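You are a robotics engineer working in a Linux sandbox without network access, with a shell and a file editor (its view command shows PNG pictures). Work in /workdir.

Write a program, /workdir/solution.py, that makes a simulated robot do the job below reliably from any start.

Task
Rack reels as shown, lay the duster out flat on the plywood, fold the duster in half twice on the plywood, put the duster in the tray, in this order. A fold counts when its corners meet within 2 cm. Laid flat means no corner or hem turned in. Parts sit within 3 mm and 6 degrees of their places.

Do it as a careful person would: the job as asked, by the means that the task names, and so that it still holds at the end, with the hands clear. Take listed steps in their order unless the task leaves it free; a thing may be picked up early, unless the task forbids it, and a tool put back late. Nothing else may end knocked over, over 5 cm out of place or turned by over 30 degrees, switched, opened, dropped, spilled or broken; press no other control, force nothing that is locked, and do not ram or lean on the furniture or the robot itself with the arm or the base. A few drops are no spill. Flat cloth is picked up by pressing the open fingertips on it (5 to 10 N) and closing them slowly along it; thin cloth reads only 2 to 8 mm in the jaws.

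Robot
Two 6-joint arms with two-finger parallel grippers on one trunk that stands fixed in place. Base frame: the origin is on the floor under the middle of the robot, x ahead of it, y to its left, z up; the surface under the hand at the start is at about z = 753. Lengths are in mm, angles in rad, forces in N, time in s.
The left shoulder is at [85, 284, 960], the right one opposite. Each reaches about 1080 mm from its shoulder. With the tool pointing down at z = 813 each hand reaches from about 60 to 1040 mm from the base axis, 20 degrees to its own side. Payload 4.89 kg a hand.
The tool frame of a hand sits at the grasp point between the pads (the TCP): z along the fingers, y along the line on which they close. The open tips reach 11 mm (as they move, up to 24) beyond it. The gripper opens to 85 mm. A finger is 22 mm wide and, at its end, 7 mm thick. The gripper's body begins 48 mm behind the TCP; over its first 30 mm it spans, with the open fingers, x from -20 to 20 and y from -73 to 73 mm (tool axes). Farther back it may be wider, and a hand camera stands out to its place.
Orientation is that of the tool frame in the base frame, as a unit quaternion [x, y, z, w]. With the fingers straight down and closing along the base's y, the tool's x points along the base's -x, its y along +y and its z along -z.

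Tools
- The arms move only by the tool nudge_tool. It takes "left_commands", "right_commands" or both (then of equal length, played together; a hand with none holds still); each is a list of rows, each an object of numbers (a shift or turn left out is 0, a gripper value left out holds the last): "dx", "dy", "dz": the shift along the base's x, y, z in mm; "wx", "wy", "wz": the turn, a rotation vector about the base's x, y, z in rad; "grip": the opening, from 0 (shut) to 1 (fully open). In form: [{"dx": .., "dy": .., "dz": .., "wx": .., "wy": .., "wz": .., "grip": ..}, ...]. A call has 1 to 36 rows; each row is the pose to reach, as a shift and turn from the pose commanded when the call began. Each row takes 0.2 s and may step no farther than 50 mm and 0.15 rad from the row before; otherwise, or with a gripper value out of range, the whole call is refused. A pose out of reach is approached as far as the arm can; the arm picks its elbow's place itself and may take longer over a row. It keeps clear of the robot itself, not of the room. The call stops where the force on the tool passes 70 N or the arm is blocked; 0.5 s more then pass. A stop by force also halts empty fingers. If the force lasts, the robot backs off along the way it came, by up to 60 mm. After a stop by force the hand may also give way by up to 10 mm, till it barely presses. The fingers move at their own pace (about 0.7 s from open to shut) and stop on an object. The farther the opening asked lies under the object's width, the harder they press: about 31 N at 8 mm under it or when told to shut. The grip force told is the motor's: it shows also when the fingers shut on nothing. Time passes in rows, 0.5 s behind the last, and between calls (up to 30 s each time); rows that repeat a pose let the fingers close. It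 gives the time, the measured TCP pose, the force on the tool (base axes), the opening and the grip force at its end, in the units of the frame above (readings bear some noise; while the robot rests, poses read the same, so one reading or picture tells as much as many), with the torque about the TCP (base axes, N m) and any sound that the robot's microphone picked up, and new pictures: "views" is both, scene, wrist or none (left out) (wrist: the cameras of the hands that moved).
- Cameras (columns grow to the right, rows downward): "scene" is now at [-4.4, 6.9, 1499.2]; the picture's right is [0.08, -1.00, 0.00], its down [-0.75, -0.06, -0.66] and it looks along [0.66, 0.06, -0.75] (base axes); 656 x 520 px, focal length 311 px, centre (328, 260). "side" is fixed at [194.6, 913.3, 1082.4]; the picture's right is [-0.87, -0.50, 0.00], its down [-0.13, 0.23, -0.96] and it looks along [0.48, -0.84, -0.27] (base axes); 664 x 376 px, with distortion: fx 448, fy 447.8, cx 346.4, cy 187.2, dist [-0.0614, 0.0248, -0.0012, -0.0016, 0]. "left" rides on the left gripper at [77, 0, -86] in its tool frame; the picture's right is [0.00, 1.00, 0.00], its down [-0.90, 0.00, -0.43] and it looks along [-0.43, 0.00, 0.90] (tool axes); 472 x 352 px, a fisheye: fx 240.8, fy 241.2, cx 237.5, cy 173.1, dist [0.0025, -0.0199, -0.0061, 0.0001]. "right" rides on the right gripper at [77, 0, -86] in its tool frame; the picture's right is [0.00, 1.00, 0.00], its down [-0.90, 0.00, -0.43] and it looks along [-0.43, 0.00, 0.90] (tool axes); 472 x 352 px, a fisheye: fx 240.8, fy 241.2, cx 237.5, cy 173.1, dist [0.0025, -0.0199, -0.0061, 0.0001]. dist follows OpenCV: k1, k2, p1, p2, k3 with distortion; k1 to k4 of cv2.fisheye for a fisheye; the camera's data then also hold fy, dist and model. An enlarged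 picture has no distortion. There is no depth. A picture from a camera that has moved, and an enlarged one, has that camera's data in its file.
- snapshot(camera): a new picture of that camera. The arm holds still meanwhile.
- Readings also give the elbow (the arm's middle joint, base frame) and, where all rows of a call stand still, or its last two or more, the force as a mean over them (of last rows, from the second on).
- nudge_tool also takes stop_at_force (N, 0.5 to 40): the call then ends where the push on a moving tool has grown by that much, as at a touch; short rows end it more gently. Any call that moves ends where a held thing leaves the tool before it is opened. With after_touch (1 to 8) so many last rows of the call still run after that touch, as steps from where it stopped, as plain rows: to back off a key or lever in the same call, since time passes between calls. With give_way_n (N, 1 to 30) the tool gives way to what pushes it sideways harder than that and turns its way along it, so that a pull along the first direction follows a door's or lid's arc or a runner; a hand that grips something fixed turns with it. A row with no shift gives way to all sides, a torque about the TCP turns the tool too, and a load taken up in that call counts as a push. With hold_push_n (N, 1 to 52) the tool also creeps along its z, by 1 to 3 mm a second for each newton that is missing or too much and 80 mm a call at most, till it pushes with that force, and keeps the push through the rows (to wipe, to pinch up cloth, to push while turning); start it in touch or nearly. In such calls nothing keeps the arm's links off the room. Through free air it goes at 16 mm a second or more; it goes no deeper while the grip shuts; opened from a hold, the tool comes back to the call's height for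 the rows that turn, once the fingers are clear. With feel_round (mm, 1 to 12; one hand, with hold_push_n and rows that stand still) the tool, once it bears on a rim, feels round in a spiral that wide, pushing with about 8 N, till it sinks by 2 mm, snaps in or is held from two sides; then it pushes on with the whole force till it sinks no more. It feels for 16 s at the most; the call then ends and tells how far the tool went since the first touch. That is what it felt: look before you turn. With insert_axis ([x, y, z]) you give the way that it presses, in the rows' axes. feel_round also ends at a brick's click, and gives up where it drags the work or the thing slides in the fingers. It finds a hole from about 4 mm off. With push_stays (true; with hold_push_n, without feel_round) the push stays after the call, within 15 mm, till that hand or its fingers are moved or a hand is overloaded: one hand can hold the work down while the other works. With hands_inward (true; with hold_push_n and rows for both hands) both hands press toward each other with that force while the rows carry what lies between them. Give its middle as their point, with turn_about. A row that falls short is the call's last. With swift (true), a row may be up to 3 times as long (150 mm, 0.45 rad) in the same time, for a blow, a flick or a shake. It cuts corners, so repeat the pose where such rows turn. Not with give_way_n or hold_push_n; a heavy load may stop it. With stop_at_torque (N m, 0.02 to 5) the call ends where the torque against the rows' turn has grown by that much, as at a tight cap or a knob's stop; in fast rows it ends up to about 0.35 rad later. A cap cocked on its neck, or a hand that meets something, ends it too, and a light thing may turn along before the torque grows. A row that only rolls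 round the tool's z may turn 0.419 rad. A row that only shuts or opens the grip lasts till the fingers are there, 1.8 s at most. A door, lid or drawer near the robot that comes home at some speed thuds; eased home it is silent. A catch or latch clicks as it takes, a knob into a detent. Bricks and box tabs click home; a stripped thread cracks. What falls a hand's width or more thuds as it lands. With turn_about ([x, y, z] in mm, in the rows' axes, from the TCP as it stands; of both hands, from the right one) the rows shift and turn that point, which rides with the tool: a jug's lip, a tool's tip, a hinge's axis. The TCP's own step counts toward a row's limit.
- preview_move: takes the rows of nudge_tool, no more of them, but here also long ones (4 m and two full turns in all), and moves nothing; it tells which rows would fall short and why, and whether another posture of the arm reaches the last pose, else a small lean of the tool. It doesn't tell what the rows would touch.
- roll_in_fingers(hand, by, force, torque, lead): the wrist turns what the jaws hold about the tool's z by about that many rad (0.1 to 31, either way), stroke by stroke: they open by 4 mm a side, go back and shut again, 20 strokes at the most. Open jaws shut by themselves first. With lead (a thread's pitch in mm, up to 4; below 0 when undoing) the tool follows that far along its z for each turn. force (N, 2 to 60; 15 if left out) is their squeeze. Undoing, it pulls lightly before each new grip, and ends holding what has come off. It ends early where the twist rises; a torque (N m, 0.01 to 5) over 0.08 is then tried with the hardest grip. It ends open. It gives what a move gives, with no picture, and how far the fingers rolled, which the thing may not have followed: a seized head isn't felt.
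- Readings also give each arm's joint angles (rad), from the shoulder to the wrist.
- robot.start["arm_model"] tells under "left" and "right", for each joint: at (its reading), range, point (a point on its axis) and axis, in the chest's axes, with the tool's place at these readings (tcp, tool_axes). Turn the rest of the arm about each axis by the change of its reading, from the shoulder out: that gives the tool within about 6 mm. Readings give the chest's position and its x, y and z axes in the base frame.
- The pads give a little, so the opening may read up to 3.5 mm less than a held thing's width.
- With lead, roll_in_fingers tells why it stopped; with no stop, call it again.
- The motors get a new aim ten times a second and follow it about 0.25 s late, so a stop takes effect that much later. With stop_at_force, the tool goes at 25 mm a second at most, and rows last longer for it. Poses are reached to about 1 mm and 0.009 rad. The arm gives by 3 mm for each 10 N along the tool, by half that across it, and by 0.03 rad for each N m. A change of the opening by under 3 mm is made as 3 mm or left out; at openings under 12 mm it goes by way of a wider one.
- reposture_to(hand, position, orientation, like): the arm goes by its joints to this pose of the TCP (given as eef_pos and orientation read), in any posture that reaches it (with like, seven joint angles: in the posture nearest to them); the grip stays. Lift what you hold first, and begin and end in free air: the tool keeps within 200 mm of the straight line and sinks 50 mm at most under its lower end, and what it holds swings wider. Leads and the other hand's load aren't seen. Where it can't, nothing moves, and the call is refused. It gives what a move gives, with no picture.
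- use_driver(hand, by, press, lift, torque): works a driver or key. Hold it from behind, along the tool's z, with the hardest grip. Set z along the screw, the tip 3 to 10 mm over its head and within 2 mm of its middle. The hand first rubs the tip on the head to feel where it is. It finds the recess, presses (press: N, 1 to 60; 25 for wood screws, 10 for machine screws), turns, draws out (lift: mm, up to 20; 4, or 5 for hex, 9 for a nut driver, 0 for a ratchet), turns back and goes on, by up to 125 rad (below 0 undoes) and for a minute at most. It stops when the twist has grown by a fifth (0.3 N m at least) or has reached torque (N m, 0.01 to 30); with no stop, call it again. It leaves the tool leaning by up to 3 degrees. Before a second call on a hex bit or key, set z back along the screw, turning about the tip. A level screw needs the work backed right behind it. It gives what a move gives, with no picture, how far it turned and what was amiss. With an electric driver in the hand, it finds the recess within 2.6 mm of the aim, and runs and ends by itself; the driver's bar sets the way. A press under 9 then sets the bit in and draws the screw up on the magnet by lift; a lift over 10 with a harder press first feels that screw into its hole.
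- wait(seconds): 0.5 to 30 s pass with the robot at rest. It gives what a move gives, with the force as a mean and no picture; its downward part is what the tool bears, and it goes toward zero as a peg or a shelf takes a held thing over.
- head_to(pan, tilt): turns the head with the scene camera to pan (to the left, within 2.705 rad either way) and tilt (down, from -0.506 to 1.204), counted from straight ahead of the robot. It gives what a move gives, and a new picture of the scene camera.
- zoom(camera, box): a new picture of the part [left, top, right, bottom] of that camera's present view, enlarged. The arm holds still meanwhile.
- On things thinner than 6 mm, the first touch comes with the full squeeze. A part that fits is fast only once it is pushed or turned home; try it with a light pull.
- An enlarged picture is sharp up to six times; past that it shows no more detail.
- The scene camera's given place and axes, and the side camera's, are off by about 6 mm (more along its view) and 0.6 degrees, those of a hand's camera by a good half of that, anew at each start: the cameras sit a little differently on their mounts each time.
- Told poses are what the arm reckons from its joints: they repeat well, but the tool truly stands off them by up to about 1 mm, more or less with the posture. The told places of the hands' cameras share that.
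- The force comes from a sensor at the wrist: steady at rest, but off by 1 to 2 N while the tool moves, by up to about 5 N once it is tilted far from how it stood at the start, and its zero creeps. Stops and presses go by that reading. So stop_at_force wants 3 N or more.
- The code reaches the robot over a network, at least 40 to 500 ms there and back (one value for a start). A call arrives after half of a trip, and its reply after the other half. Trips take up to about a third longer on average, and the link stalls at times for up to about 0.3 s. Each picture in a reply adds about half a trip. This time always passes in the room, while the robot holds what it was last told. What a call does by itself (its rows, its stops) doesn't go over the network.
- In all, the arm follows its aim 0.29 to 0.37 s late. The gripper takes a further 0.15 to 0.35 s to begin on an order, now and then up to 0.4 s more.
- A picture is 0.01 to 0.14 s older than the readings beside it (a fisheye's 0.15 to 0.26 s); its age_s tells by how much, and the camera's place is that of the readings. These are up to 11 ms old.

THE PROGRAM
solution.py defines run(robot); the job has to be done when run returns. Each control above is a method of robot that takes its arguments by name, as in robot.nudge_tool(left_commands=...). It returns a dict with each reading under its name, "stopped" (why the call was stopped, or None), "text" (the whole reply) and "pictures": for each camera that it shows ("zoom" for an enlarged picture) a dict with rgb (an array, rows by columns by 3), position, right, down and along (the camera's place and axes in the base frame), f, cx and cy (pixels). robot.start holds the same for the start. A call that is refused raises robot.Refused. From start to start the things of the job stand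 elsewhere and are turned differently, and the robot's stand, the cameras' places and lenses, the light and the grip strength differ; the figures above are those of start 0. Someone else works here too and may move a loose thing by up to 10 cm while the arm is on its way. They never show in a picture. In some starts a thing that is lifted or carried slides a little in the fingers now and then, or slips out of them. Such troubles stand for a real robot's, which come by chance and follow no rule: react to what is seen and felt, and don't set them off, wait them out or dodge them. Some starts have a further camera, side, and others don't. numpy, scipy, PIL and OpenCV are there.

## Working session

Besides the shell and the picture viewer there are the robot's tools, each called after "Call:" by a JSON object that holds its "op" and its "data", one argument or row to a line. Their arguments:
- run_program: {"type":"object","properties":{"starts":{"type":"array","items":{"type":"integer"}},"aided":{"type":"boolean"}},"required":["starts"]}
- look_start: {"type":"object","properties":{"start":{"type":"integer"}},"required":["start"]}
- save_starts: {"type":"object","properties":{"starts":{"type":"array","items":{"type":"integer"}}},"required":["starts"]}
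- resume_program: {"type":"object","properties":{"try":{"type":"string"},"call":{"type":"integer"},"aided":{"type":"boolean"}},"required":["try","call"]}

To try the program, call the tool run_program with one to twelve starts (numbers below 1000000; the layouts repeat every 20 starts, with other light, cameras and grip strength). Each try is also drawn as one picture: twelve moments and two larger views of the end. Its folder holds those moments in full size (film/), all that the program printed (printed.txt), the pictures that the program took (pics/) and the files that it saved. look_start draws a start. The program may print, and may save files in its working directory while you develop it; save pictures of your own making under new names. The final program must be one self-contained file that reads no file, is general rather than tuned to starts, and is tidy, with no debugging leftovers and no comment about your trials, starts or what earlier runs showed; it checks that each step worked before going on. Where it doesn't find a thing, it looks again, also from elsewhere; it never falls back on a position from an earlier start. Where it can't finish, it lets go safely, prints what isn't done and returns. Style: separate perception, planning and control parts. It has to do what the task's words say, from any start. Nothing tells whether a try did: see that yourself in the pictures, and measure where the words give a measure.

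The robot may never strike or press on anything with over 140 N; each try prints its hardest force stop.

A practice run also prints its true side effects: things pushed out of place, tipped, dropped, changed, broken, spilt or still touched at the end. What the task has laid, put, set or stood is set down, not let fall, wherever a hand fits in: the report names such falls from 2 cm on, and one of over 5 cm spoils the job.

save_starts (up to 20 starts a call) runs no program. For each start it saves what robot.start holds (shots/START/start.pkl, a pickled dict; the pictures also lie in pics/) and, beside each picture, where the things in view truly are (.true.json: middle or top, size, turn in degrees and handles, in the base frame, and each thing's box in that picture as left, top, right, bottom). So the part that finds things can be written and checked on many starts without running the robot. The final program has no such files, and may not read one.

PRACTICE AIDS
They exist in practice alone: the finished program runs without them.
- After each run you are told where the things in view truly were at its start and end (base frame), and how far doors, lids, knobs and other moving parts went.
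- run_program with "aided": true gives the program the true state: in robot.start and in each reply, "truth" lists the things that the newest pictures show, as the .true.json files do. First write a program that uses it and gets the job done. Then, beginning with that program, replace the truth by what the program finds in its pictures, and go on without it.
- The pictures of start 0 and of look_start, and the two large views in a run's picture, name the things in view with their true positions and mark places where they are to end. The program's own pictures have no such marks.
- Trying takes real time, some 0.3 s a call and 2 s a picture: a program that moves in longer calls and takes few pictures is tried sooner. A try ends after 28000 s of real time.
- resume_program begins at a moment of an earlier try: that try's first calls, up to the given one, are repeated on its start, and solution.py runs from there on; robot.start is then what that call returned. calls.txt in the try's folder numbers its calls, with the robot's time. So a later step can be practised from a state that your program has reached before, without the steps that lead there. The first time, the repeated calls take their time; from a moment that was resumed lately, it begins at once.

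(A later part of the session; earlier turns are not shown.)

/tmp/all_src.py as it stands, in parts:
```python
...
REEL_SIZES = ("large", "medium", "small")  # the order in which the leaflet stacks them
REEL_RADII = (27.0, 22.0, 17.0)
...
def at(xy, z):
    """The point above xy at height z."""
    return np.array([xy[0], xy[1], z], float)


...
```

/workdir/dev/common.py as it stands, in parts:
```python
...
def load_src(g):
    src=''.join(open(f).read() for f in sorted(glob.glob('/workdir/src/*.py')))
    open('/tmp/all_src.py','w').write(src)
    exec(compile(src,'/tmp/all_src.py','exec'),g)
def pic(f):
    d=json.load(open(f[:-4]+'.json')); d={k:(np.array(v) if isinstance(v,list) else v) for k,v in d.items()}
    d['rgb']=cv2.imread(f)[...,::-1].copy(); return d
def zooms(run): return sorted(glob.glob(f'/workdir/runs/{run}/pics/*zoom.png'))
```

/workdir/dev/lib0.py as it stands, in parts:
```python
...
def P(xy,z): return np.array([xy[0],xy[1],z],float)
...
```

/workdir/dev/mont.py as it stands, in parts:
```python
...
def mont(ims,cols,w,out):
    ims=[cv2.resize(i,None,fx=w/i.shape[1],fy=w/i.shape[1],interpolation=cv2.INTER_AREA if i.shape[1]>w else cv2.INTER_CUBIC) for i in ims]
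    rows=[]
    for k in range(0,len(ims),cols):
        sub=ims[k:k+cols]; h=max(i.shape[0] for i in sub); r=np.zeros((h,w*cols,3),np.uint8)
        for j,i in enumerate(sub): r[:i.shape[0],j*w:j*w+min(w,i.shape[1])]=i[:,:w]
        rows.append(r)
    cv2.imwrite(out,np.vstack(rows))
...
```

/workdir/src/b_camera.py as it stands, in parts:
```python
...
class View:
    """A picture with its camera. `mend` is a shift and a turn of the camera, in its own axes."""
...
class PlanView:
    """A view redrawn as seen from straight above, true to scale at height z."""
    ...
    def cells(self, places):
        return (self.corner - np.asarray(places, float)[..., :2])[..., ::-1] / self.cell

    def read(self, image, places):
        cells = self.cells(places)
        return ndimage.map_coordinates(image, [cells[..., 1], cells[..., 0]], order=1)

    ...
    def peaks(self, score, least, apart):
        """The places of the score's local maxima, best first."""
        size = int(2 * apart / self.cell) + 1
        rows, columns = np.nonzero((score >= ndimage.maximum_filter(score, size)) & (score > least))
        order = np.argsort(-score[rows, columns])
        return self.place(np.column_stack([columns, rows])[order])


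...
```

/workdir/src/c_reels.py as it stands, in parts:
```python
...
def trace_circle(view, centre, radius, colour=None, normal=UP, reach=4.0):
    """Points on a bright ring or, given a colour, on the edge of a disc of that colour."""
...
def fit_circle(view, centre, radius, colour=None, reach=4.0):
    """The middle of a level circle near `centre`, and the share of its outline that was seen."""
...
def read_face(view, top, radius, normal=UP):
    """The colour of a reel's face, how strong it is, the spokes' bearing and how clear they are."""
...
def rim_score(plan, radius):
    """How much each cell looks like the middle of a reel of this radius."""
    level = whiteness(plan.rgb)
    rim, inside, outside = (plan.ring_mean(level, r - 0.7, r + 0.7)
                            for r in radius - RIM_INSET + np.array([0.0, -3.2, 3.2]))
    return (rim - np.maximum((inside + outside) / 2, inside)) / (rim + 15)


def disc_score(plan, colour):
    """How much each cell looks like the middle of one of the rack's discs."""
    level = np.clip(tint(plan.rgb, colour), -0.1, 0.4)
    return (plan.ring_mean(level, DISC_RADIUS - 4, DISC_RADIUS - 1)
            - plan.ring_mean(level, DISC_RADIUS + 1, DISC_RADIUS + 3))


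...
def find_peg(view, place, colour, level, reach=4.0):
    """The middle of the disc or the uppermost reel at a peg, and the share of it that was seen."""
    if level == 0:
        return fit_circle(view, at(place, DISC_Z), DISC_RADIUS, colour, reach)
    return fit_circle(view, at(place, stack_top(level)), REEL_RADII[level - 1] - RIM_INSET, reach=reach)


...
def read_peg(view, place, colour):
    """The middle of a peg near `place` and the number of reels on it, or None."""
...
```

```bash
cd /workdir && cat dev/common.py dev/t_reels.py dev/lib0.py dev/go.sh dev/mont.py
```

```text
import json,glob,sys,os,numpy as np,cv2
np.set_printoptions(precision=1,suppress=True,linewidth=200)
def load_src(g):
    src=''.join(open(f).read() for f in sorted(glob.glob('/workdir/src/*.py')))
    open('/tmp/all_src.py','w').write(src)
    exec(compile(src,'/tmp/all_src.py','exec'),g)
def pic(f):
    d=json.load(open(f[:-4]+'.json')); d={k:(np.array(v) if isinstance(v,list) else v) for k,v in d.items()}
    d['rgb']=cv2.imread(f)[...,::-1].copy(); return d
def zooms(run): return sorted(glob.glob(f'/workdir/runs/{run}/pics/*zoom.png'))
from common import *
import time
load_src(globals())
for s in [1,4,6,7,8,9,12,15,16,19]:
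    run=f'015_start{s}'; T=json.load(open(f'/workdir/runs/{run}/truth.json')); P=[pic(f) for f in zooms(run)[1:4]]
    c=np.mean([t['centre'] for k,t in T.items() if 'reel' in k],0)
    S=[];out=[]; t0=time.time()
    for p in P:
        v=View(p); R=find_reels(v,c,380); rk=find_rack(v,c,380)
        bad=[(reel_name(r.colour,r.size),r.top,r.quality) for r in R if distance(r.top,T[reel_name(r.colour,r.size)]['centre'])>15]
        out.append((len(R),round(min(r.quality for r in R),2),rk and rk[1],bad))
        S+=[(p,(r.colour,r.size),r.top,v.project(r.top)) for r in R]
    t1=time.time(); m=calibrate(S); 
    E=[];A=[];K=[]
    for p in P:
        v=View(p,m)
        for r in find_reels(v,c,380):
            t=T[reel_name(r.colour,r.size)]; E.append(r.top[:2]-t['centre'][:2]); A.append(np.degrees(wrap(r.spokes-np.radians(t['yaw']),np.pi/2)))
        rk=find_rack(v,c,380)
        if rk: K.append(rk[0][1]-T['reel rack']['centre'][:2])
    print(s,out,'%.1fs'%(t1-t0)); print('   mend',m[:3],np.degrees(m[3:])*10,'err',np.mean(E,0),np.abs(E).max(0),'ang %.1f'%np.abs(A).max(),'rack',np.array(K).round(1).tolist())
import numpy as np, time, cv2
from scipy.spatial.transform import Rotation as Rot, Slerp
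np.set_printoptions(precision=1, suppress=True, linewidth=200)
DOWN=Rot.from_quat([0,1,0,0])
def down(yaw=0., tilt=None):
    R=Rot.from_rotvec([0,0,yaw])*DOWN
    if tilt is not None: R=Rot.from_rotvec(tilt)*R
    return R
def unit(v): v=np.asarray(v,float); return v/np.linalg.norm(v)
def P(xy,z): return np.array([xy[0],xy[1],z],float)
class Bot:
    def __init__(s,robot):
        s.robot=robot; s.r=robot.start; s.n=0; s.truth={}; s.note(robot.start); s.shots=[]
    def note(s,r):
        if 'left_eef_pos' in r: s.r=r
        for t in r.get('truth') or []:
            s.truth[t['name']+('_top' if 'top' in t else '')]=t
        return r
    def pose(s,h): return np.array(s.r[h+'_eef_pos'],float), Rot.from_quat(s.r[h+'_orientation'])
    def gap(s,h): return s.r[h+'_finger_gap']
    def say(s,tag):
        r=s.r
        print(f"[{r['time']:.1f}] {tag}: stop={r['stopped']}", *[f"| {h[0]} {np.array(r[h+'_eef_pos'])} F{np.array(r[h+'_force'])} gap {r[h+'_finger_gap']} gf {r[h+'_grip_force']}" for h in('left','right')])
    def move(s,step=40,turn=0.13,hold=0,views='none',opts={},**paths):
        """paths: hand=[(p,R,grip),...] with equal numbers of waypoints"""
        cur={h:s.pose(h) for h in paths}; seq={h:[] for h in paths}; ref=dict(cur)
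        g0={h:s.gap(h)/85 for h in paths}
        for k in range(len(next(iter(paths.values())))):
            n=1
            for h in paths:
                p,R,g=paths[h][k]; p=cur[h][0] if p is None else p; R=cur[h][1] if R is None else R
                n=max(n,int(np.ceil(np.linalg.norm(p-cur[h][0])/step)),int(np.ceil((R*cur[h][1].inv()).magnitude()/turn)))
            for h in paths:
                p,R,g=paths[h][k]; p=cur[h][0] if p is None else np.asarray(p,float); R=cur[h][1] if R is None else R
                rv=(R*cur[h][1].inv()).as_rotvec()
                for i in range(1,n+1):
                    seq[h].append((cur[h][0]+(p-cur[h][0])*i/n, Rot.from_rotvec(rv*i/n)*cur[h][1], g))
                cur[h]=(p,R)
        for h in paths: seq[h]+= [seq[h][-1]]*hold
        N=len(next(iter(seq.values())))
        for a in range(0,N,36):
            kw={}
            for h in paths:
                rows=[]
                for p,R,g in seq[h][a:a+36]:
                    d=p-ref[h][0]; w=(R*ref[h][1].inv()).as_rotvec()
                    row=dict(dx=float(d[0]),dy=float(d[1]),dz=float(d[2]),wx=float(w[0]),wy=float(w[1]),wz=float(w[2]))
                    if g is not None: row['grip']=float(np.clip(g/85,0,1))
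                    rows.append(row)
                kw[h+'_commands']=rows; ref[h]=seq[h][a:a+36][-1][:2]
            r=s.note(s.robot.nudge_tool(views=views if a+36>=N else 'none',**kw,**opts))
            if r['stopped']: break
        return r
    def zoom_at(s,cam,p,rad):
        c=s.robot.start['pictures'].get(cam) if cam in('scene','side') and cam in s.robot.start.get('pictures',{}) else None
        if c is None:
            if cam not in s.__dict__.setdefault('cams',{}): s.cams[cam]=s.robot.snapshot(camera=cam)['pictures'][cam]
            c=s.cams[cam]
        d=np.asarray(p)-c['position']; z=d@c['along']
        u=c['cx']+c['f']*(d@c['right'])/z; v=c['cy']+c['f']*(d@c['down'])/z; r=c['f']*rad/z
        H,W=c['rgb'].shape[:2]
        box=[int(max(0,u-r)),int(max(0,v-r*H/W)),int(min(W,u+r)),int(min(H,v+r*H/W))]
        return s.note(s.robot.zoom(camera=cam,box=box))['pictures']['zoom']
    def shot(s,cam,p=None,rad=200,tag=''):
        pic=s.zoom_at(cam,p,rad) if p is not None else s.note(s.robot.snapshot(camera=cam))['pictures'][cam]
        im=pic['rgb']; k=min(480/im.shape[1],380/im.shape[0]); im=cv2.resize(im,None,fx=k,fy=k,interpolation=cv2.INTER_AREA)
        t=np.zeros((380,480,3),np.uint8); t[:im.shape[0],:im.shape[1]]=im
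        cv2.putText(t,f'{len(s.shots)} {tag}',(5,20),0,0.6,(255,0,255),2); s.shots.append(t)
        L=s.shots+[t*0]*(-len(s.shots)%4)
        cv2.imwrite('sheet.png',np.vstack([np.hstack(L[i:i+4]) for i in range(0,len(L),4)])[...,::-1])
        return pic
    def cloth(s,tag=''):
        t=s.truth['duster']; print(tag,'cloth',{k:v for k,v in t.items() if k not in('name','corners')}); return np.array(t['own_corners'])
    def pinch(s,h,push=7,n=10):
        r=s.move(**{h:[(s.pose(h)[0]-[0,0,40],None,None)]},step=4,opts=dict(stop_at_force=4)); s.say('touch')
        g=s.gap(h)
        rows=[dict()]*2+[dict(grip=g/85*(1-i/n)) for i in range(1,n+1)]+[dict(grip=0)]*3
        r=s.note(s.robot.nudge_tool(**{h+'_commands':rows},hold_push_n=push,views='none')); s.say('pinch'); print(r['text'].split('time:')[0])
    def pinch2(s,hands,push=7,n=8):
        rows={}
        for h in hands:
            g=s.gap(h); rows[h+'_commands']=[dict()]*4+[dict(grip=g/85*(1-i/n)) for i in range(1,n+1)]+[dict(grip=0)]*3
        r=s.note(s.robot.nudge_tool(**rows,hold_push_n=push,views='none')); s.say('pinch')
Z=np.array([0,0,1.])
def ext(g): return 24-57+np.sqrt(57**2-max(g/2-6.3,0)**2)
def edge_pose(I,n,lean,gap,side):
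    """I: tip of the inner finger, n: direction towards inner finger, lean>0: wrist leans away from n; side=+1: tool y along n"""
    n=unit(P(n,0)); z=-Z*np.cos(lean)+n*np.sin(lean); u=n*np.cos(lean)+Z*np.sin(lean)
    y=u*side; R=Rot.from_matrix(np.c_[np.cross(y,z),y,z])
    return np.asarray(I)-z*ext(gap)-u*gap/2, R
def rows_to(b,h,poses):
    p0,R0=b.pose(h); rows=[]
    for p,R,g in poses:
        d=p-p0; w=(R*R0.inv()).as_rotvec()
        row=dict(dx=float(d[0]),dy=float(d[1]),dz=float(d[2]),wx=float(w[0]),wy=float(w[1]),wz=float(w[2]))
        if g is not None: row['grip']=float(g/85)
        rows.append(row)
    return rows
def edge_grasp(b,specs,a=30,c=8,lean=0,lean1=None,h=3,push=7,gend=5,shot=None):
    g0=(a+c)/np.cos(lean); lean1=lean if lean1 is None else lean1
    I={k:P(np.asarray(e)+a*unit(n),753+h) for k,(e,n,side) in specs.items()}
    b.move(**{k:[edge_pose(I[k]+Z*70,n,lean,g0,side)+(g0,),edge_pose(I[k]+Z*6,n,lean,g0,side)+(g0,)] for k,(e,n,side) in specs.items()})
    r=b.robot.nudge_tool(**{k+'_commands':[dict()]*5 for k in specs},hold_push_n=push,views='none'); b.note(r); b.say('press')
    if shot: shot('press')
    kw={}
    for k,(e,n,side) in specs.items():
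        off=b.pose(k)[0]-edge_pose(I[k],n,lean,g0,side)[0]; print('off',off)
        N=int((g0-gend)/3.5); poses=[]
        for i in range(1,N+1):
            g=g0+(gend-g0)*i/N; p,R=edge_pose(I[k]+off,n,lean+(lean1-lean)*i/N,g,side)
            poses.append((p,R,g if g>12 else 0))
        kw[k+'_commands']=rows_to(b,k,poses+[poses[-1]]*2)
    b.note(b.robot.nudge_tool(**kw,hold_push_n=push,views='none')); b.say('closed')
def tip(b,h,n):
    p,R=b.pose(h); M=R.as_matrix(); g=b.gap(h); u=M[:,1]*np.sign(M[:,1]@P(n,0))
    return p+M[:,2]*ext(g)+u*g/2
def arc(I0,I1,n,side,lean0,lean1,H,g=5,N=8):
    out=[]
    for t in np.linspace(0,1,N+1)[1:]:
        a=np.pi*t; s=(1-np.cos(a))/2
        out.append(edge_pose(I0+(I1-I0)*s+Z*H*np.sin(a),n,lean0+(lean1-lean0)*t,g,side)+(None,))
    return out
def grasp2(b,hand,e,n,side,a=30,c=8,h=7,leanf=lambda g:0,drag=0.,push=7,gend=8,final=0,shot=None,hp=True,rate=3.5):
    g0=a+c; n=unit(n); I=P(np.asarray(e)+a*n,753+h); l0=leanf(g0)
    b.move(**{hand:[edge_pose(I+Z*60,n,l0,g0,side)+(g0,),edge_pose(I+Z*8,n,l0,g0,side)+(g0,)]})
    b.note(b.robot.nudge_tool(**{hand+'_commands':[dict()]*5},hold_push_n=push,views='none'))
    if shot: shot('press')
    off=b.pose(hand)[0]-edge_pose(I,n,l0,g0,side)[0]; print('off',off,b.r[hand+'_force'])
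    N=int((g0-gend)/rate); poses=[]
    for i in range(1,N+1):
        g=g0+(gend-g0)*i/N; p,R=edge_pose(I+off-n*drag*(g0-g),n,leanf(g),g,side)
        poses.append((p,R,g if g>12 else final))
    b.note(b.robot.nudge_tool(**{hand+'_commands':rows_to(b,hand,poses+[poses[-1]]*2)},hold_push_n=push,views='none')); print('closed',b.gap(hand),b.r[hand+'_grip_force'],b.r[hand+'_force'])
    return leanf(gend)
def corners(b,tag):
    t=b.truth['duster']; C=np.array(t['own_corners']); print(tag,C.astype(int).tolist(),t['top_z'],t['lies_open']); return C
#!/bin/bash
# go.sh file 'call'
cd /workdir; { cat dev/lib0.py dev/$1; echo "def run(robot): $2"; } > solution.py
"""mont.py out cols tilewidth file[:x0,y0,x1,y1] ..."""
import sys,cv2,numpy as np
def mont(ims,cols,w,out):
    ims=[cv2.resize(i,None,fx=w/i.shape[1],fy=w/i.shape[1],interpolation=cv2.INTER_AREA if i.shape[1]>w else cv2.INTER_CUBIC) for i in ims]
    rows=[]
    for k in range(0,len(ims),cols):
        sub=ims[k:k+cols]; h=max(i.shape[0] for i in sub); r=np.zeros((h,w*cols,3),np.uint8)
        for j,i in enumerate(sub): r[:i.shape[0],j*w:j*w+min(w,i.shape[1])]=i[:,:w]
        rows.append(r)
    cv2.imwrite(out,np.vstack(rows))
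if __name__=='__main__':
    ims=[]
    for a in sys.argv[4:]:
        f,_,c=a.partition(':'); im=cv2.imread(f)
        if c: x0,y0,x1,y1=map(int,c.split(',')); im=im[y0:y1,x0:x1]
        ims.append(im)
    mont(ims,int(sys.argv[2]),int(sys.argv[3]),sys.argv[1])
```

```bash
cd /workdir && cat dev/e9.py; ls runs/015_start1/pics runs/015_start4/pics; cat runs/015_start1/calls.txt; cat runs/015_start1/truth.json | head -c 2500
```

```text
import json
def run(robot):
    b=Bot(robot); T=dict(b.truth)
    reels=np.array([t['centre'] for k,t in T.items() if k.endswith(' reel')]); rk=np.array(T['reel rack']['centre'])
    allp=np.vstack([reels,rk]); c=(allp.min(0)+allp.max(0))/2
    def eye(c,yaw,H,back):
        f=np.array([np.cos(yaw),np.sin(yaw),0]); return (P(c-f*back+f*77,750+H-86),down(yaw),85)
    b.move(left=[eye(c,0,420,110)],right=[(np.array([450,-500,1100.]),down(0),85)],step=50)
    b.zoom_at('scene',P([rk[0]+130,rk[1]-130],880),240)
    robot.snapshot(camera='scene')
    box=[90,5,385,250]
    robot.zoom(camera='left',box=box)
    b.move(left=[eye(c,0.9,380,100)],step=50,turn=.148); robot.zoom(camera='left',box=box)
    b.move(left=[eye(c,-0.9,340,90)],step=50,turn=.148); robot.zoom(camera='left',box=box)
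    d=np.array(T['duster']['centre']); ply=np.array(T['plywood_top']['top'])
    b.move(left=[eye(ply,0,430,100)],step=50,turn=.148); robot.zoom(camera='left',box=box)
    b.move(left=[eye(d,0,330,40)],step=50); robot.zoom(camera='left',box=[110,0,365,215])
    json.dump(b.truth,open('truth.json','w'))
runs/015_start1/pics:
000_left.json
000_left.png
000_right.json
000_right.png
000_scene.json
000_scene.png
000_side.json
000_side.png
002_zoom.json
002_zoom.png
003_scene.json
003_scene.png
004_zoom.json
004_zoom.png
006_zoom.json
006_zoom.png
009_zoom.json
009_zoom.png
011_zoom.json
011_zoom.png
014_zoom.json
014_zoom.png

runs/015_start4/pics:
000_left.json
000_left.png
000_right.json
000_right.png
000_scene.json
000_scene.png
000_side.json
000_side.png
002_zoom.json
002_zoom.png
003_scene.json
003_scene.png
004_zoom.json
004_zoom.png
006_zoom.json
006_zoom.png
009_zoom.json
009_zoom.png
011_zoom.json
011_zoom.png
014_zoom.json
014_zoom.png
1 2.5 s nudge_tool
2 2.7 s zoom
3 3.2 s snapshot
4 3.6 s zoom
5 6.1 s nudge_tool
6 6.3 s zoom
7 10.1 s nudge_tool
8 10.3 s zoom
9 13.3 s nudge_tool
10 13.6 s zoom
11 15.3 s nudge_tool
12 15.6 s zoom
{"reel rack": {"name": "reel rack", "centre": [817.0, 403.0, 795.0], "size": [230.0, 70.0, 90.0], "yaw": -89.0, "tilt": 0, "foot_top_z": [750.0, 840.0]}, "large red reel": {"name": "large red reel", "centre": [711.0, 413.0, 762.0], "size": [54.0, 54.0, 24.0], "yaw": -96.0, "tilt": 0, "foot_top_z": [750.0, 774.0]}, "large green reel": {"name": "large green reel", "centre": [688.0, 304.0, 762.0], "size": [54.0, 54.0, 24.0], "yaw": -95.0, "tilt": 0, "foot_top_z": [750.0, 774.0]}, "large blue reel": {"name": "large blue reel", "centre": [711.0, 508.0, 762.0], "size": [54.0, 54.0, 24.0], "yaw": 17.0, "tilt": 0, "foot_top_z": [750.0, 774.0]}, "medium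 red reel": {"name": "medium red reel", "centre": [590.0, 290.0, 762.0], "size": [44.0, 44.0, 24.0], "yaw": 56.0, "tilt": 0, "foot_top_z": [750.0, 774.0]}, "medium green reel": {"name": "medium green reel", "centre": [637.0, 400.0, 762.0], "size": [44.0, 44.0, 24.0], "yaw": -84.0, "tilt": 0, "foot_top_z": [750.0, 774.0]}, "medium blue reel": {"name": "medium blue reel", "centre": [518.0, 312.0, 762.0], "size": [44.0, 44.0, 24.0], "yaw": -92.0, "tilt": 0, "foot_top_z": [750.0, 774.0]}, "small red reel": {"name": "small red reel", "centre": [567.0, 420.0, 762.0], "size": [34.0, 34.0, 24.0], "yaw": -157.0, "tilt": 0, "foot_top_z": [750.0, 774.0]}, "small green reel": {"name": "small green reel", "centre": [568.0, 528.0, 762.0], "size": [34.0, 34.0, 24.0], "yaw": 112.0, "tilt": 0, "foot_top_z": [750.0, 774.0]}, "small blue reel": {"name": "small blue reel", "centre": [462.0, 388.0, 762.0], "size": [34.0, 34.0, 24.0], "yaw": -178.0, "tilt": 0, "foot_top_z": [750.0, 774.0]}, "duster": {"name": "duster", "centre": [661.0, -16.0, 770.0], "corners": [[782.0, 1.0, 758.0], [686.0, 120.0, 757.0], [566.0, 28.0, 765.0], [713.0, -141.0, 757.0]], "top_z": 806.0, "own_corners": [[626.0, 27.0, 756.0], [612.0, -80.0, 756.0], [713.0, -141.0, 757.0], [686.0, 120.0, 757.0]], "lies_open": 0.37}, "plywood_top": {"name": "plywood", "top": [655.0, 40.0, 753.0], "size": [416.0, 436.0], "yaw": -90.0}, "tray_top": {"name": "tray", "top": [566.0, -339.0, 754.0], "size": [218.0, 218.0], "yaw": -87.0}, "tray": {"name": "tray", "centre": [566.0, -339.0, 765.0], "size": [226.0, 226.0, 30.0], "yaw": -87.0, "tilt": 0, "foot_top_z": [750.0, 780.0]}, "shard": {"name": "shard", "centre": [808.0, -326.0, 757.0], "size": [43.0, 21.0, 14.0], "yaw": 147.0, "tilt": 180, "foot_top_z": [750.0, 764.0]}, "plug": {"name":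 "plug", "centre": [716.0, -445.0, 768.0], "
```

```bash
cd /workdir && python3 dev/mont.py dev/o.png 4 472 $(ls runs/015_start1/pics/*zoom.png | sed -n 2,5p) $(ls runs/015_start4/pics/*zoom.png | sed -n 2,5p)
```

```text
(no output)
```

View /workdir/dev/o.png

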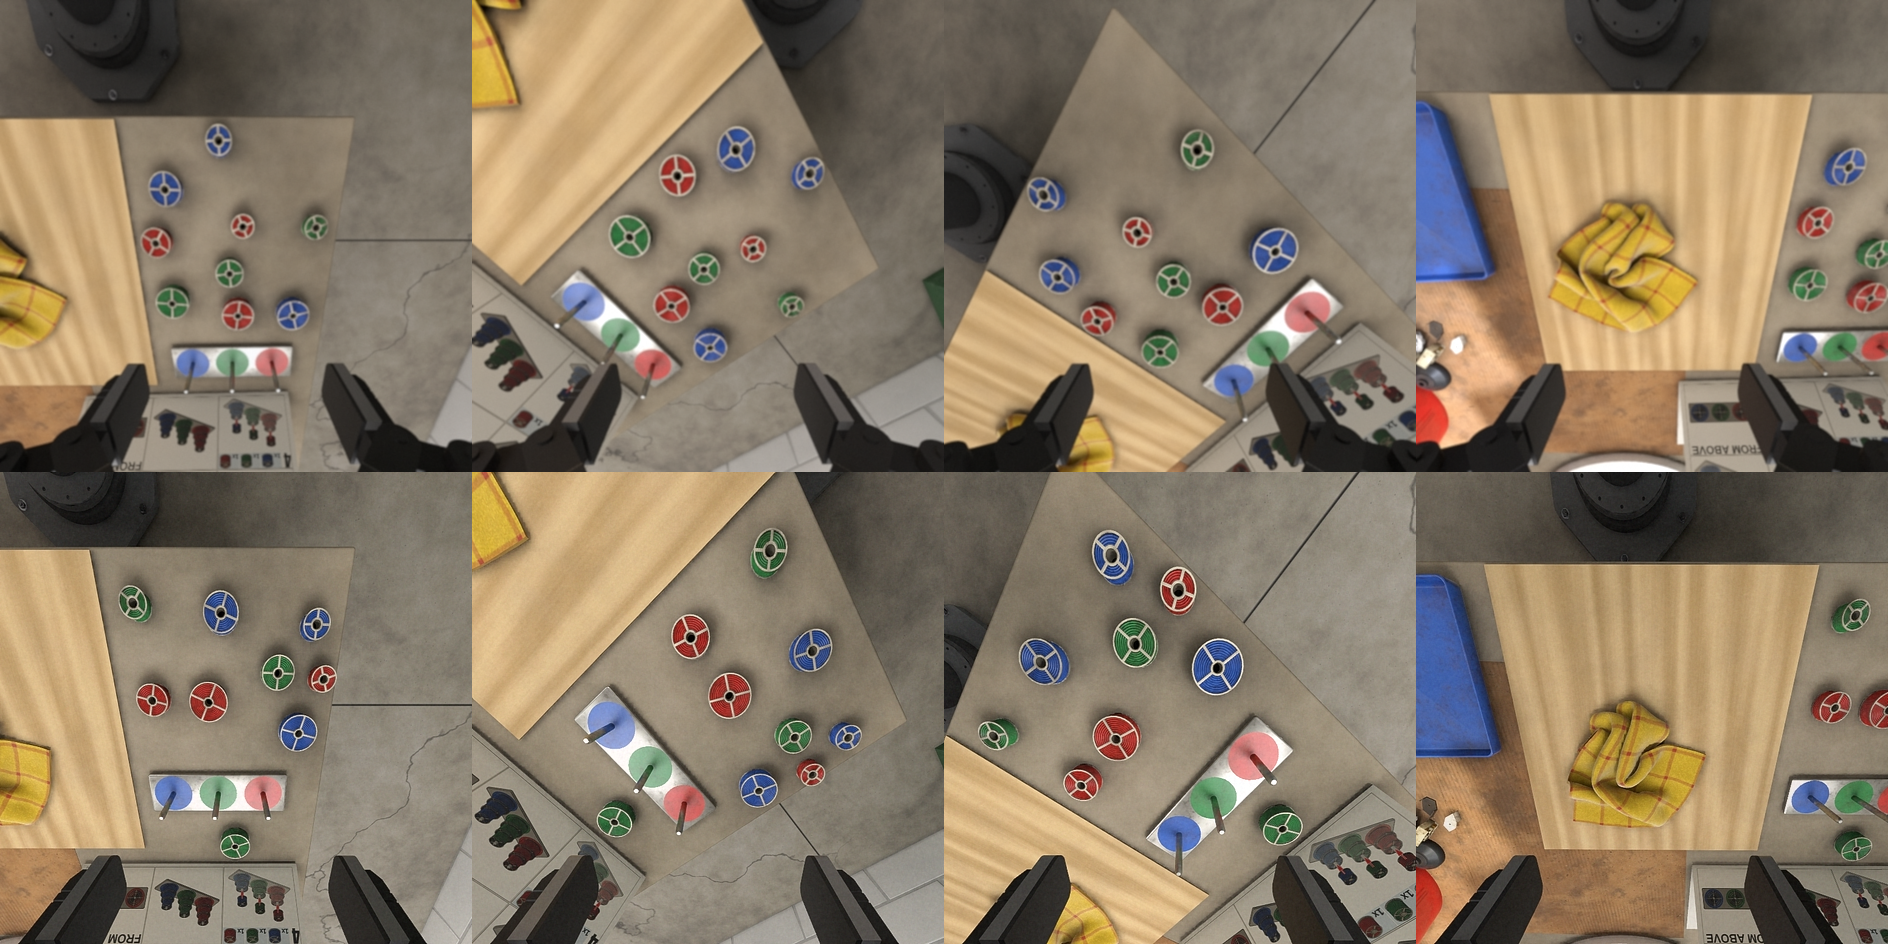

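```bash
cd /workdir/dev && cat > t1.py <<'EOF'
from common import *
import time
load_src(globals())
for s in [1,4]:
    run=f'015_start{s}'; T=json.load(open(f'/workdir/runs/{run}/truth.json')); P=[pic(f) for f in zooms(run)[1:4]]
    c=np.mean([t['centre'] for k,t in T.items() if 'reel' in k],0)
    for p in P[:2]:
        print({k:v for k,v in p.items() if k!='rgb'})
        v=View(p)
        plan=PlanView(v,c,380,774)
        for k,t in T.items():
            if k.endswith(' reel'):
                size=REEL_SIZES.index(k.split()[0]); r=REEL_RADII[size]
                sc=ndimage.maximum_filter(rim_score(plan,r),17)
                top,share=fit_circle(v,at(t['centre'],774),r-1,reach=7)
                print(k,'score %.2f'%plan.read(sc,np.array([t['centre']]))[0],top[:2]-t['centre'][:2],'%.2f'%share,np.round(read_face(v,top,r),2).tolist())
        rk=T['reel rack']; 
        plan=PlanView(v,c,380,759)
        for col in range(3):
            sc=disc_score(plan,col); pk=plan.peaks(sc,0.02,10)[:3]; print(col,pk.tolist(),plan.read(sc,pk).round(2).tolist(), read_peg(v,pk[0],col), find_peg(v,pk[0],col,0))
        print(rk)
EOF
python3 t1.py
```

```text
{'position': array([ 528.4,  408.9, 1169. ]), 'right': array([ 0.,  1., -0.]), 'down': array([ 0.9, -0. ,  0.4]), 'along': array([ 0.4, -0. , -0.9]), 'f': 258.4, 'cx': 235.8, 'cy': 320.5, 'age_s': 0.199}
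large red reel score 0.25 [-2.8 -0.9] 0.90 [0.0, 0.67, -0.11, 0.21]
large green reel score 0.22 [-2.1 -0.1] 0.90 [1.0, 0.33, -0.07, 0.18]
large blue reel score 0.24 [-3.  -2.9] 0.81 [2.0, 0.38, 0.3, 0.19]
medium red reel score 0.28 [-0.8 -0.4] 0.89 [0.0, 0.77, -0.6, 0.26]
medium green reel score 0.25 [-1.3 -1.1] 0.86 [1.0, 0.28, 0.1, 0.19]
medium blue reel score 0.31 [-0.1 -0.2] 0.89 [2.0, 0.44, -0.03, 0.23]
small red reel score 0.30 [-1.1 -1.1] 0.89 [0.0, 0.64, 0.41, 0.28]
small green reel score 0.25 [-0.2 -2.5] 0.82 [1.0, 0.23, 0.39, 0.18]
small blue reel score 0.33 [ 0.3 -0.8] 0.86 [2.0, 0.44, 0.04, 0.27]
0 [[811.9, 477.6], [708.9, 414.6], [1006.9, 331.6]] [0.2199999988079071, 0.11999999731779099, 0.10999999940395355] (array([813.3, 476.9, 759. ]), 0) (array([813.3, 476.9, 759. ]), 0.5416666666666666)
1 [[688.9, 307.6], [812.9, 401.6], [635.9, 411.6]] [0.12999999523162842, 0.10999999940395355, 0.07000000029802322] (array([682.5, 305.6, 783. ]), 1) (array([687.1, 307.5, 759. ]), 0.4583333333333333)
2 [[813.9, 326.6], [707.9, 509.6], [504.9, 310.6]] [0.23000000417232513, 0.17000000178813934, 0.09000000357627869] (array([815.2, 327.9, 759. ]), 0) (array([815.2, 327.9, 759. ]), 0.5972222222222222)
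{'name': 'reel rack', 'centre': [817.0, 403.0, 795.0], 'size': [230.0, 70.0, 90.0], 'yaw': -89.0, 'tilt': 0, 'foot_top_z': [750.0, 840.0]}
{'position': array([ 576.8,  330.8, 1129.7]), 'right': array([-0.8,  0.6,  0. ]), 'down': array([0.6, 0.7, 0.4]), 'along': array([ 0.3,  0.3, -0.9]), 'f': 258.4, 'cx': 235.8, 'cy': 320.5, 'age_s': 0.205}
large red reel score 0.29 [-2.3 -0.4] 0.89 [0.0, 0.76, -0.12, 0.21]
large green reel score 0.34 [-1.8  0.5] 0.93 [1.0, 0.42, -0.08, 0.2]
large blue reel score 0.23 [-2.3 -2.3] 0.75 [2.0, 0.38, 0.29, 0.18]
medium red reel score 0.37 [-0.4  0.4] 0.94 [0.0, 0.87, -0.6, 0.29]
medium green reel score 0.28 [-0.7 -0.4] 0.88 [1.0, 0.33, 0.1, 0.19]
medium blue reel score 0.36 [0.6 0.7] 0.89 [2.0, 0.5, -0.03, 0.23]
small red reel score 0.31 [-0.5 -0.4] 0.88 [0.0, 0.68, 0.41, 0.26]
small green reel score 0.20 [ 0.5 -2.1] 0.74 [1.0, 0.17, 0.39, 0.14]
small blue reel score 0.35 [ 1.  -0.2] 0.90 [2.0, 0.42, 0.03, 0.26]
0 [[812.9, 477.6], [707.9, 416.6], [1006.9, 346.6]] [0.23999999463558197, 0.14000000059604645, 0.12999999523162842] None (array([813.3, 477.1, 759. ]), 0.4722222222222222)
1 [[813.9, 402.6], [688.9, 310.6], [686.9, 296.6]] [0.12999999523162842, 0.11999999731779099, 0.10999999940395355] None (array([813.9, 400.7, 759. ]), 0.5)
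2 [[814.9, 326.6], [706.9, 509.6], [513.9, 324.6]] [0.23000000417232513, 0.20999999344348907, 0.09000000357627869] (array([815.5, 327.8, 759. ]), 0) (array([815.5, 327.8, 759. ]), 0.625)
{'name': 'reel rack', 'centre': [817.0, 403.0, 795.0], 'size': [230.0, 70.0, 90.0], 'yaw': -89.0, 'tilt': 0, 'foot_top_z': [750.0, 840.0]}
{'position': array([ 562.3,  471. , 1169.4]), 'right': array([0., 1., 0.]), 'down': array([ 0.9, -0. ,  0.4]), 'along': array([ 0.4,  0. , -0.9]), 'f': 258.4, 'cx': 235.8, 'cy': 320.5, 'age_s': 0.205}
large red reel score 0.28 [ 1.5 -4.6] 0.46 [0.0, 1.05, -0.43, 0.25]
large green reel score 0.27 [ 9.8 -4.9] 0.54 [1.0, 0.45, 0.4, 0.21]
large blue reel score 0.35 [ 0.8 -0.7] 0.49 [2.0, 0.58, -0.27, 0.24]
medium red reel score 0.35 [-1.5 -7.3] 0.49 [0.0, 1.03, -0.27, 0.26]
medium green reel score 0.34 [-1.1 -0.1] 0.44 [1.0, 0.48, -0.03, 0.21]
medium blue reel score 0.35 [-3.7 -2.4] 0.54 [2.0, 0.56, -0.36, 0.22]
small red reel score 0.41 [-0.4  0.8] 0.56 [0.0, 0.97, 0.34, 0.32]
small green reel score 0.34 [-3.4 -7.3] 0.50 [1.0, 0.43, -0.73, 0.23]
small blue reel score 0.40 [-2.2  0.9] 0.53 [2.0, 0.54, -0.03, 0.31]
0 [[760.0, 519.8], [603.0, 428.79999999999995], [594.0, 345.79999999999995]] [0.23999999463558197, 0.10999999940395355, 0.09000000357627869] (array([760.4, 518.9, 759. ]), 0) (array([760.4, 518.9, 759. ]), 0.6111111111111112)
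1 [[868.0, 469.79999999999995], [760.0, 440.79999999999995], [883.0, 470.79999999999995]] [0.1899999976158142, 0.12999999523162842, 0.10999999940395355] None (array([866.1, 470.8, 759. ]), 0.4305555555555556)
2 [[760.0, 361.79999999999995], [655.0, 566.8], [495.0, 440.79999999999995]] [0.2800000011920929, 0.2199999988079071, 0.10000000149011612] (array([759.4, 362.1, 759. ]), 0) (array([759.4, 362.1, 759. ]), 0.625)
{'name': 'reel rack', 'centre': [755.0, 445.0, 795.0], 'size': [230.0, 70.0, 90.0], 'yaw': -90.0, 'tilt': 0, 'foot_top_z': [750.0, 840.0]}
{'position': array([ 610.4,  393.1, 1129.6]), 'right': array([-0.8,  0.6, -0. ]), 'down': array([0.6, 0.7, 0.4]), 'along': array([ 0.3,  0.3, -0.9]), 'f': 258.4, 'cx': 235.8, 'cy': 320.5, 'age_s': 0.208}
large red reel score 0.21 [ 0.6 -2.1] 0.47 [0.0, 1.02, -0.43, 0.23]
large green reel score 0.10 [-6.5 -6.6] 0.47 [1.0, 0.37, 0.3, 0.04]
large blue reel score 0.31 [4.  2.3] 0.43 [2.0, 0.54, -0.27, 0.21]
medium red reel score 0.29 [ 1.2 -3.4] 0.47 [0.0, 1.07, -0.26, 0.27]
medium green reel score 0.31 [-1.3  1.8] 0.50 [1.0, 0.44, -0.05, 0.19]
medium blue reel score 0.33 [-2.9  0.5] 0.44 [2.0, 0.54, -0.34, 0.21]
small red reel score 0.35 [1.1 4.2] 0.53 [0.0, 0.84, 0.33, 0.27]
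small green reel score 0.31 [-2.4 -5.2] 0.46 [1.0, 0.42, -0.72, 0.2]
small blue reel score 0.37 [-1.3  3.7] 0.43 [2.0, 0.45, -0.05, 0.26]
0 [[761.0, 522.8], [605.0, 431.79999999999995], [687.0, 141.79999999999995]] [0.18000000715255737, 0.10000000149011612, 0.09000000357627869] (array([761.5, 522.2, 759. ]), 0) (array([761.5, 522.2, 759. ]), 0.5416666666666666)
1 [[870.0, 473.79999999999995], [762.0, 442.79999999999995], [578.0, 537.8]] [0.20999999344348907, 0.14000000059604645, 0.11999999731779099] (array([860.5, 470.8, 783. ]), 1) (array([870. , 476.2, 759. ]), 0.3888888888888889)
2 [[654.0, 572.8], [762.0, 363.79999999999995], [492.0, 446.79999999999995]] [0.28999999165534973, 0.25, 0.12999999523162842] (array([651.9, 567. , 783. ]), 1) (array([653.4, 573.4, 759. ]), 0.5694444444444444)
{'name': 'reel rack', 'centre': [755.0, 445.0, 795.0], 'size': [230.0, 70.0, 90.0], 'yaw': -90.0, 'tilt': 0, 'foot_top_z': [750.0, 840.0]}
```

```bash
cd /workdir/dev && cat > t1.py <<'EOF'
from common import *
import time
load_src(globals())
from mont import mont
ims=[]
for s in [1,4]:
    run=f'015_start{s}'; T=json.load(open(f'/workdir/runs/{run}/truth.json')); P=[pic(f) for f in zooms(run)[1:4]]
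    c=np.mean([t['centre'] for k,t in T.items() if 'reel' in k],0)
    for p in P[2:]:
        v=View(p)
        plan=PlanView(v,c,380,774)
        for k,t in T.items():
            if k.endswith(' reel') and 'green' not in k:
                size=REEL_SIZES.index(k.split()[0]); r=REEL_RADII[size]
                pk=plan.peaks(rim_score(plan,r),0.1,12); pk=pk[np.linalg.norm(pk-t['centre'][:2],axis=1).argmin()]
                pts=trace_circle(v,at(pk,774),r-1,reach=3)[:,:2]
                f=least_squares(lambda q:np.linalg.norm(pts-q[:2],axis=1)-q[2],[*pk,r-1],loss='cauchy',f_scale=.4)
                print(k,len(pts),f.x[:2]-t['centre'][:2],'r %.2f'%(f.x[2]-r),'sd %.2f'%np.std(f.fun))
                pv=PlanView(v,f.x[:2],40,774,0.2); im=pv.rgb.astype(np.uint8)[...,::-1].copy()
                for q in pv.cells(pts): cv2.circle(im,tuple(int(x) for x in q),1,(255,0,255),-1)
                cv2.circle(im,(200,200),r.__int__()*5,(0,255,255),1)
                ims.append(im)
        plan=PlanView(v,c,380,759)
        for col in (0,2):
            sc=disc_score(plan,col); pk=plan.peaks(sc,0.02,10); pk=pk[np.linalg.norm(pk-T['reel rack']['centre'][:2],axis=1)<90][0]
            pts=trace_circle(v,at(pk,759),32,col,reach=3)[:,:2]
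            f=least_squares(lambda q:np.linalg.norm(pts-q[:2],axis=1)-q[2],[*pk,32],loss='cauchy',f_scale=.4)
            print(col,len(pts),f.x,'sd %.2f'%np.std(f.fun))
            pv=PlanView(v,f.x[:2],40,759,0.2); im=pv.rgb.astype(np.uint8)[...,::-1].copy()
            for q in pv.cells(pts): cv2.circle(im,tuple(int(x) for x in q),1,(255,0,255),-1)
            cv2.circle(im,(200,200),160,(0,255,255),1); ims.append(im)
mont(ims,4,400,'o.png')
EOF
python3 t1.py
```

```text
large red reel 70 [-3.6 -1.1] r -1.36 sd 0.24
large blue reel 70 [-3.9 -3.2] r -1.51 sd 0.23
medium red reel 68 [-1.2 -0.2] r -1.22 sd 0.35
medium blue reel 67 [-0.3 -0.3] r -1.30 sd 0.17
small red reel 65 [-1.5 -1.5] r -1.13 sd 0.17
small blue reel 64 [-0.1 -1.4] r -1.17 sd 0.17
0 70 [810.2 476.9  30.3] sd 0.45
2 72 [813.  327.2  30.7] sd 0.83
large red reel 71 [-3.7 -5.7] r 0.38 sd 0.13
large blue reel 68 [-2.2 -0.5] r 0.37 sd 0.10
medium red reel 64 [-4.  6.] r -1.11 sd 1.39
medium blue reel 66 [-8.8 -4.8] r 0.17 sd 0.09
small red reel 67 [-5.3  1.2] r 0.01 sd 0.35
small blue reel 66 [-8.1  0.5] r -0.05 sd 0.10
0 71 [757.7 518.8  33.1] sd 0.82
2 72 [757.7 360.1  32.8] sd 0.60
```

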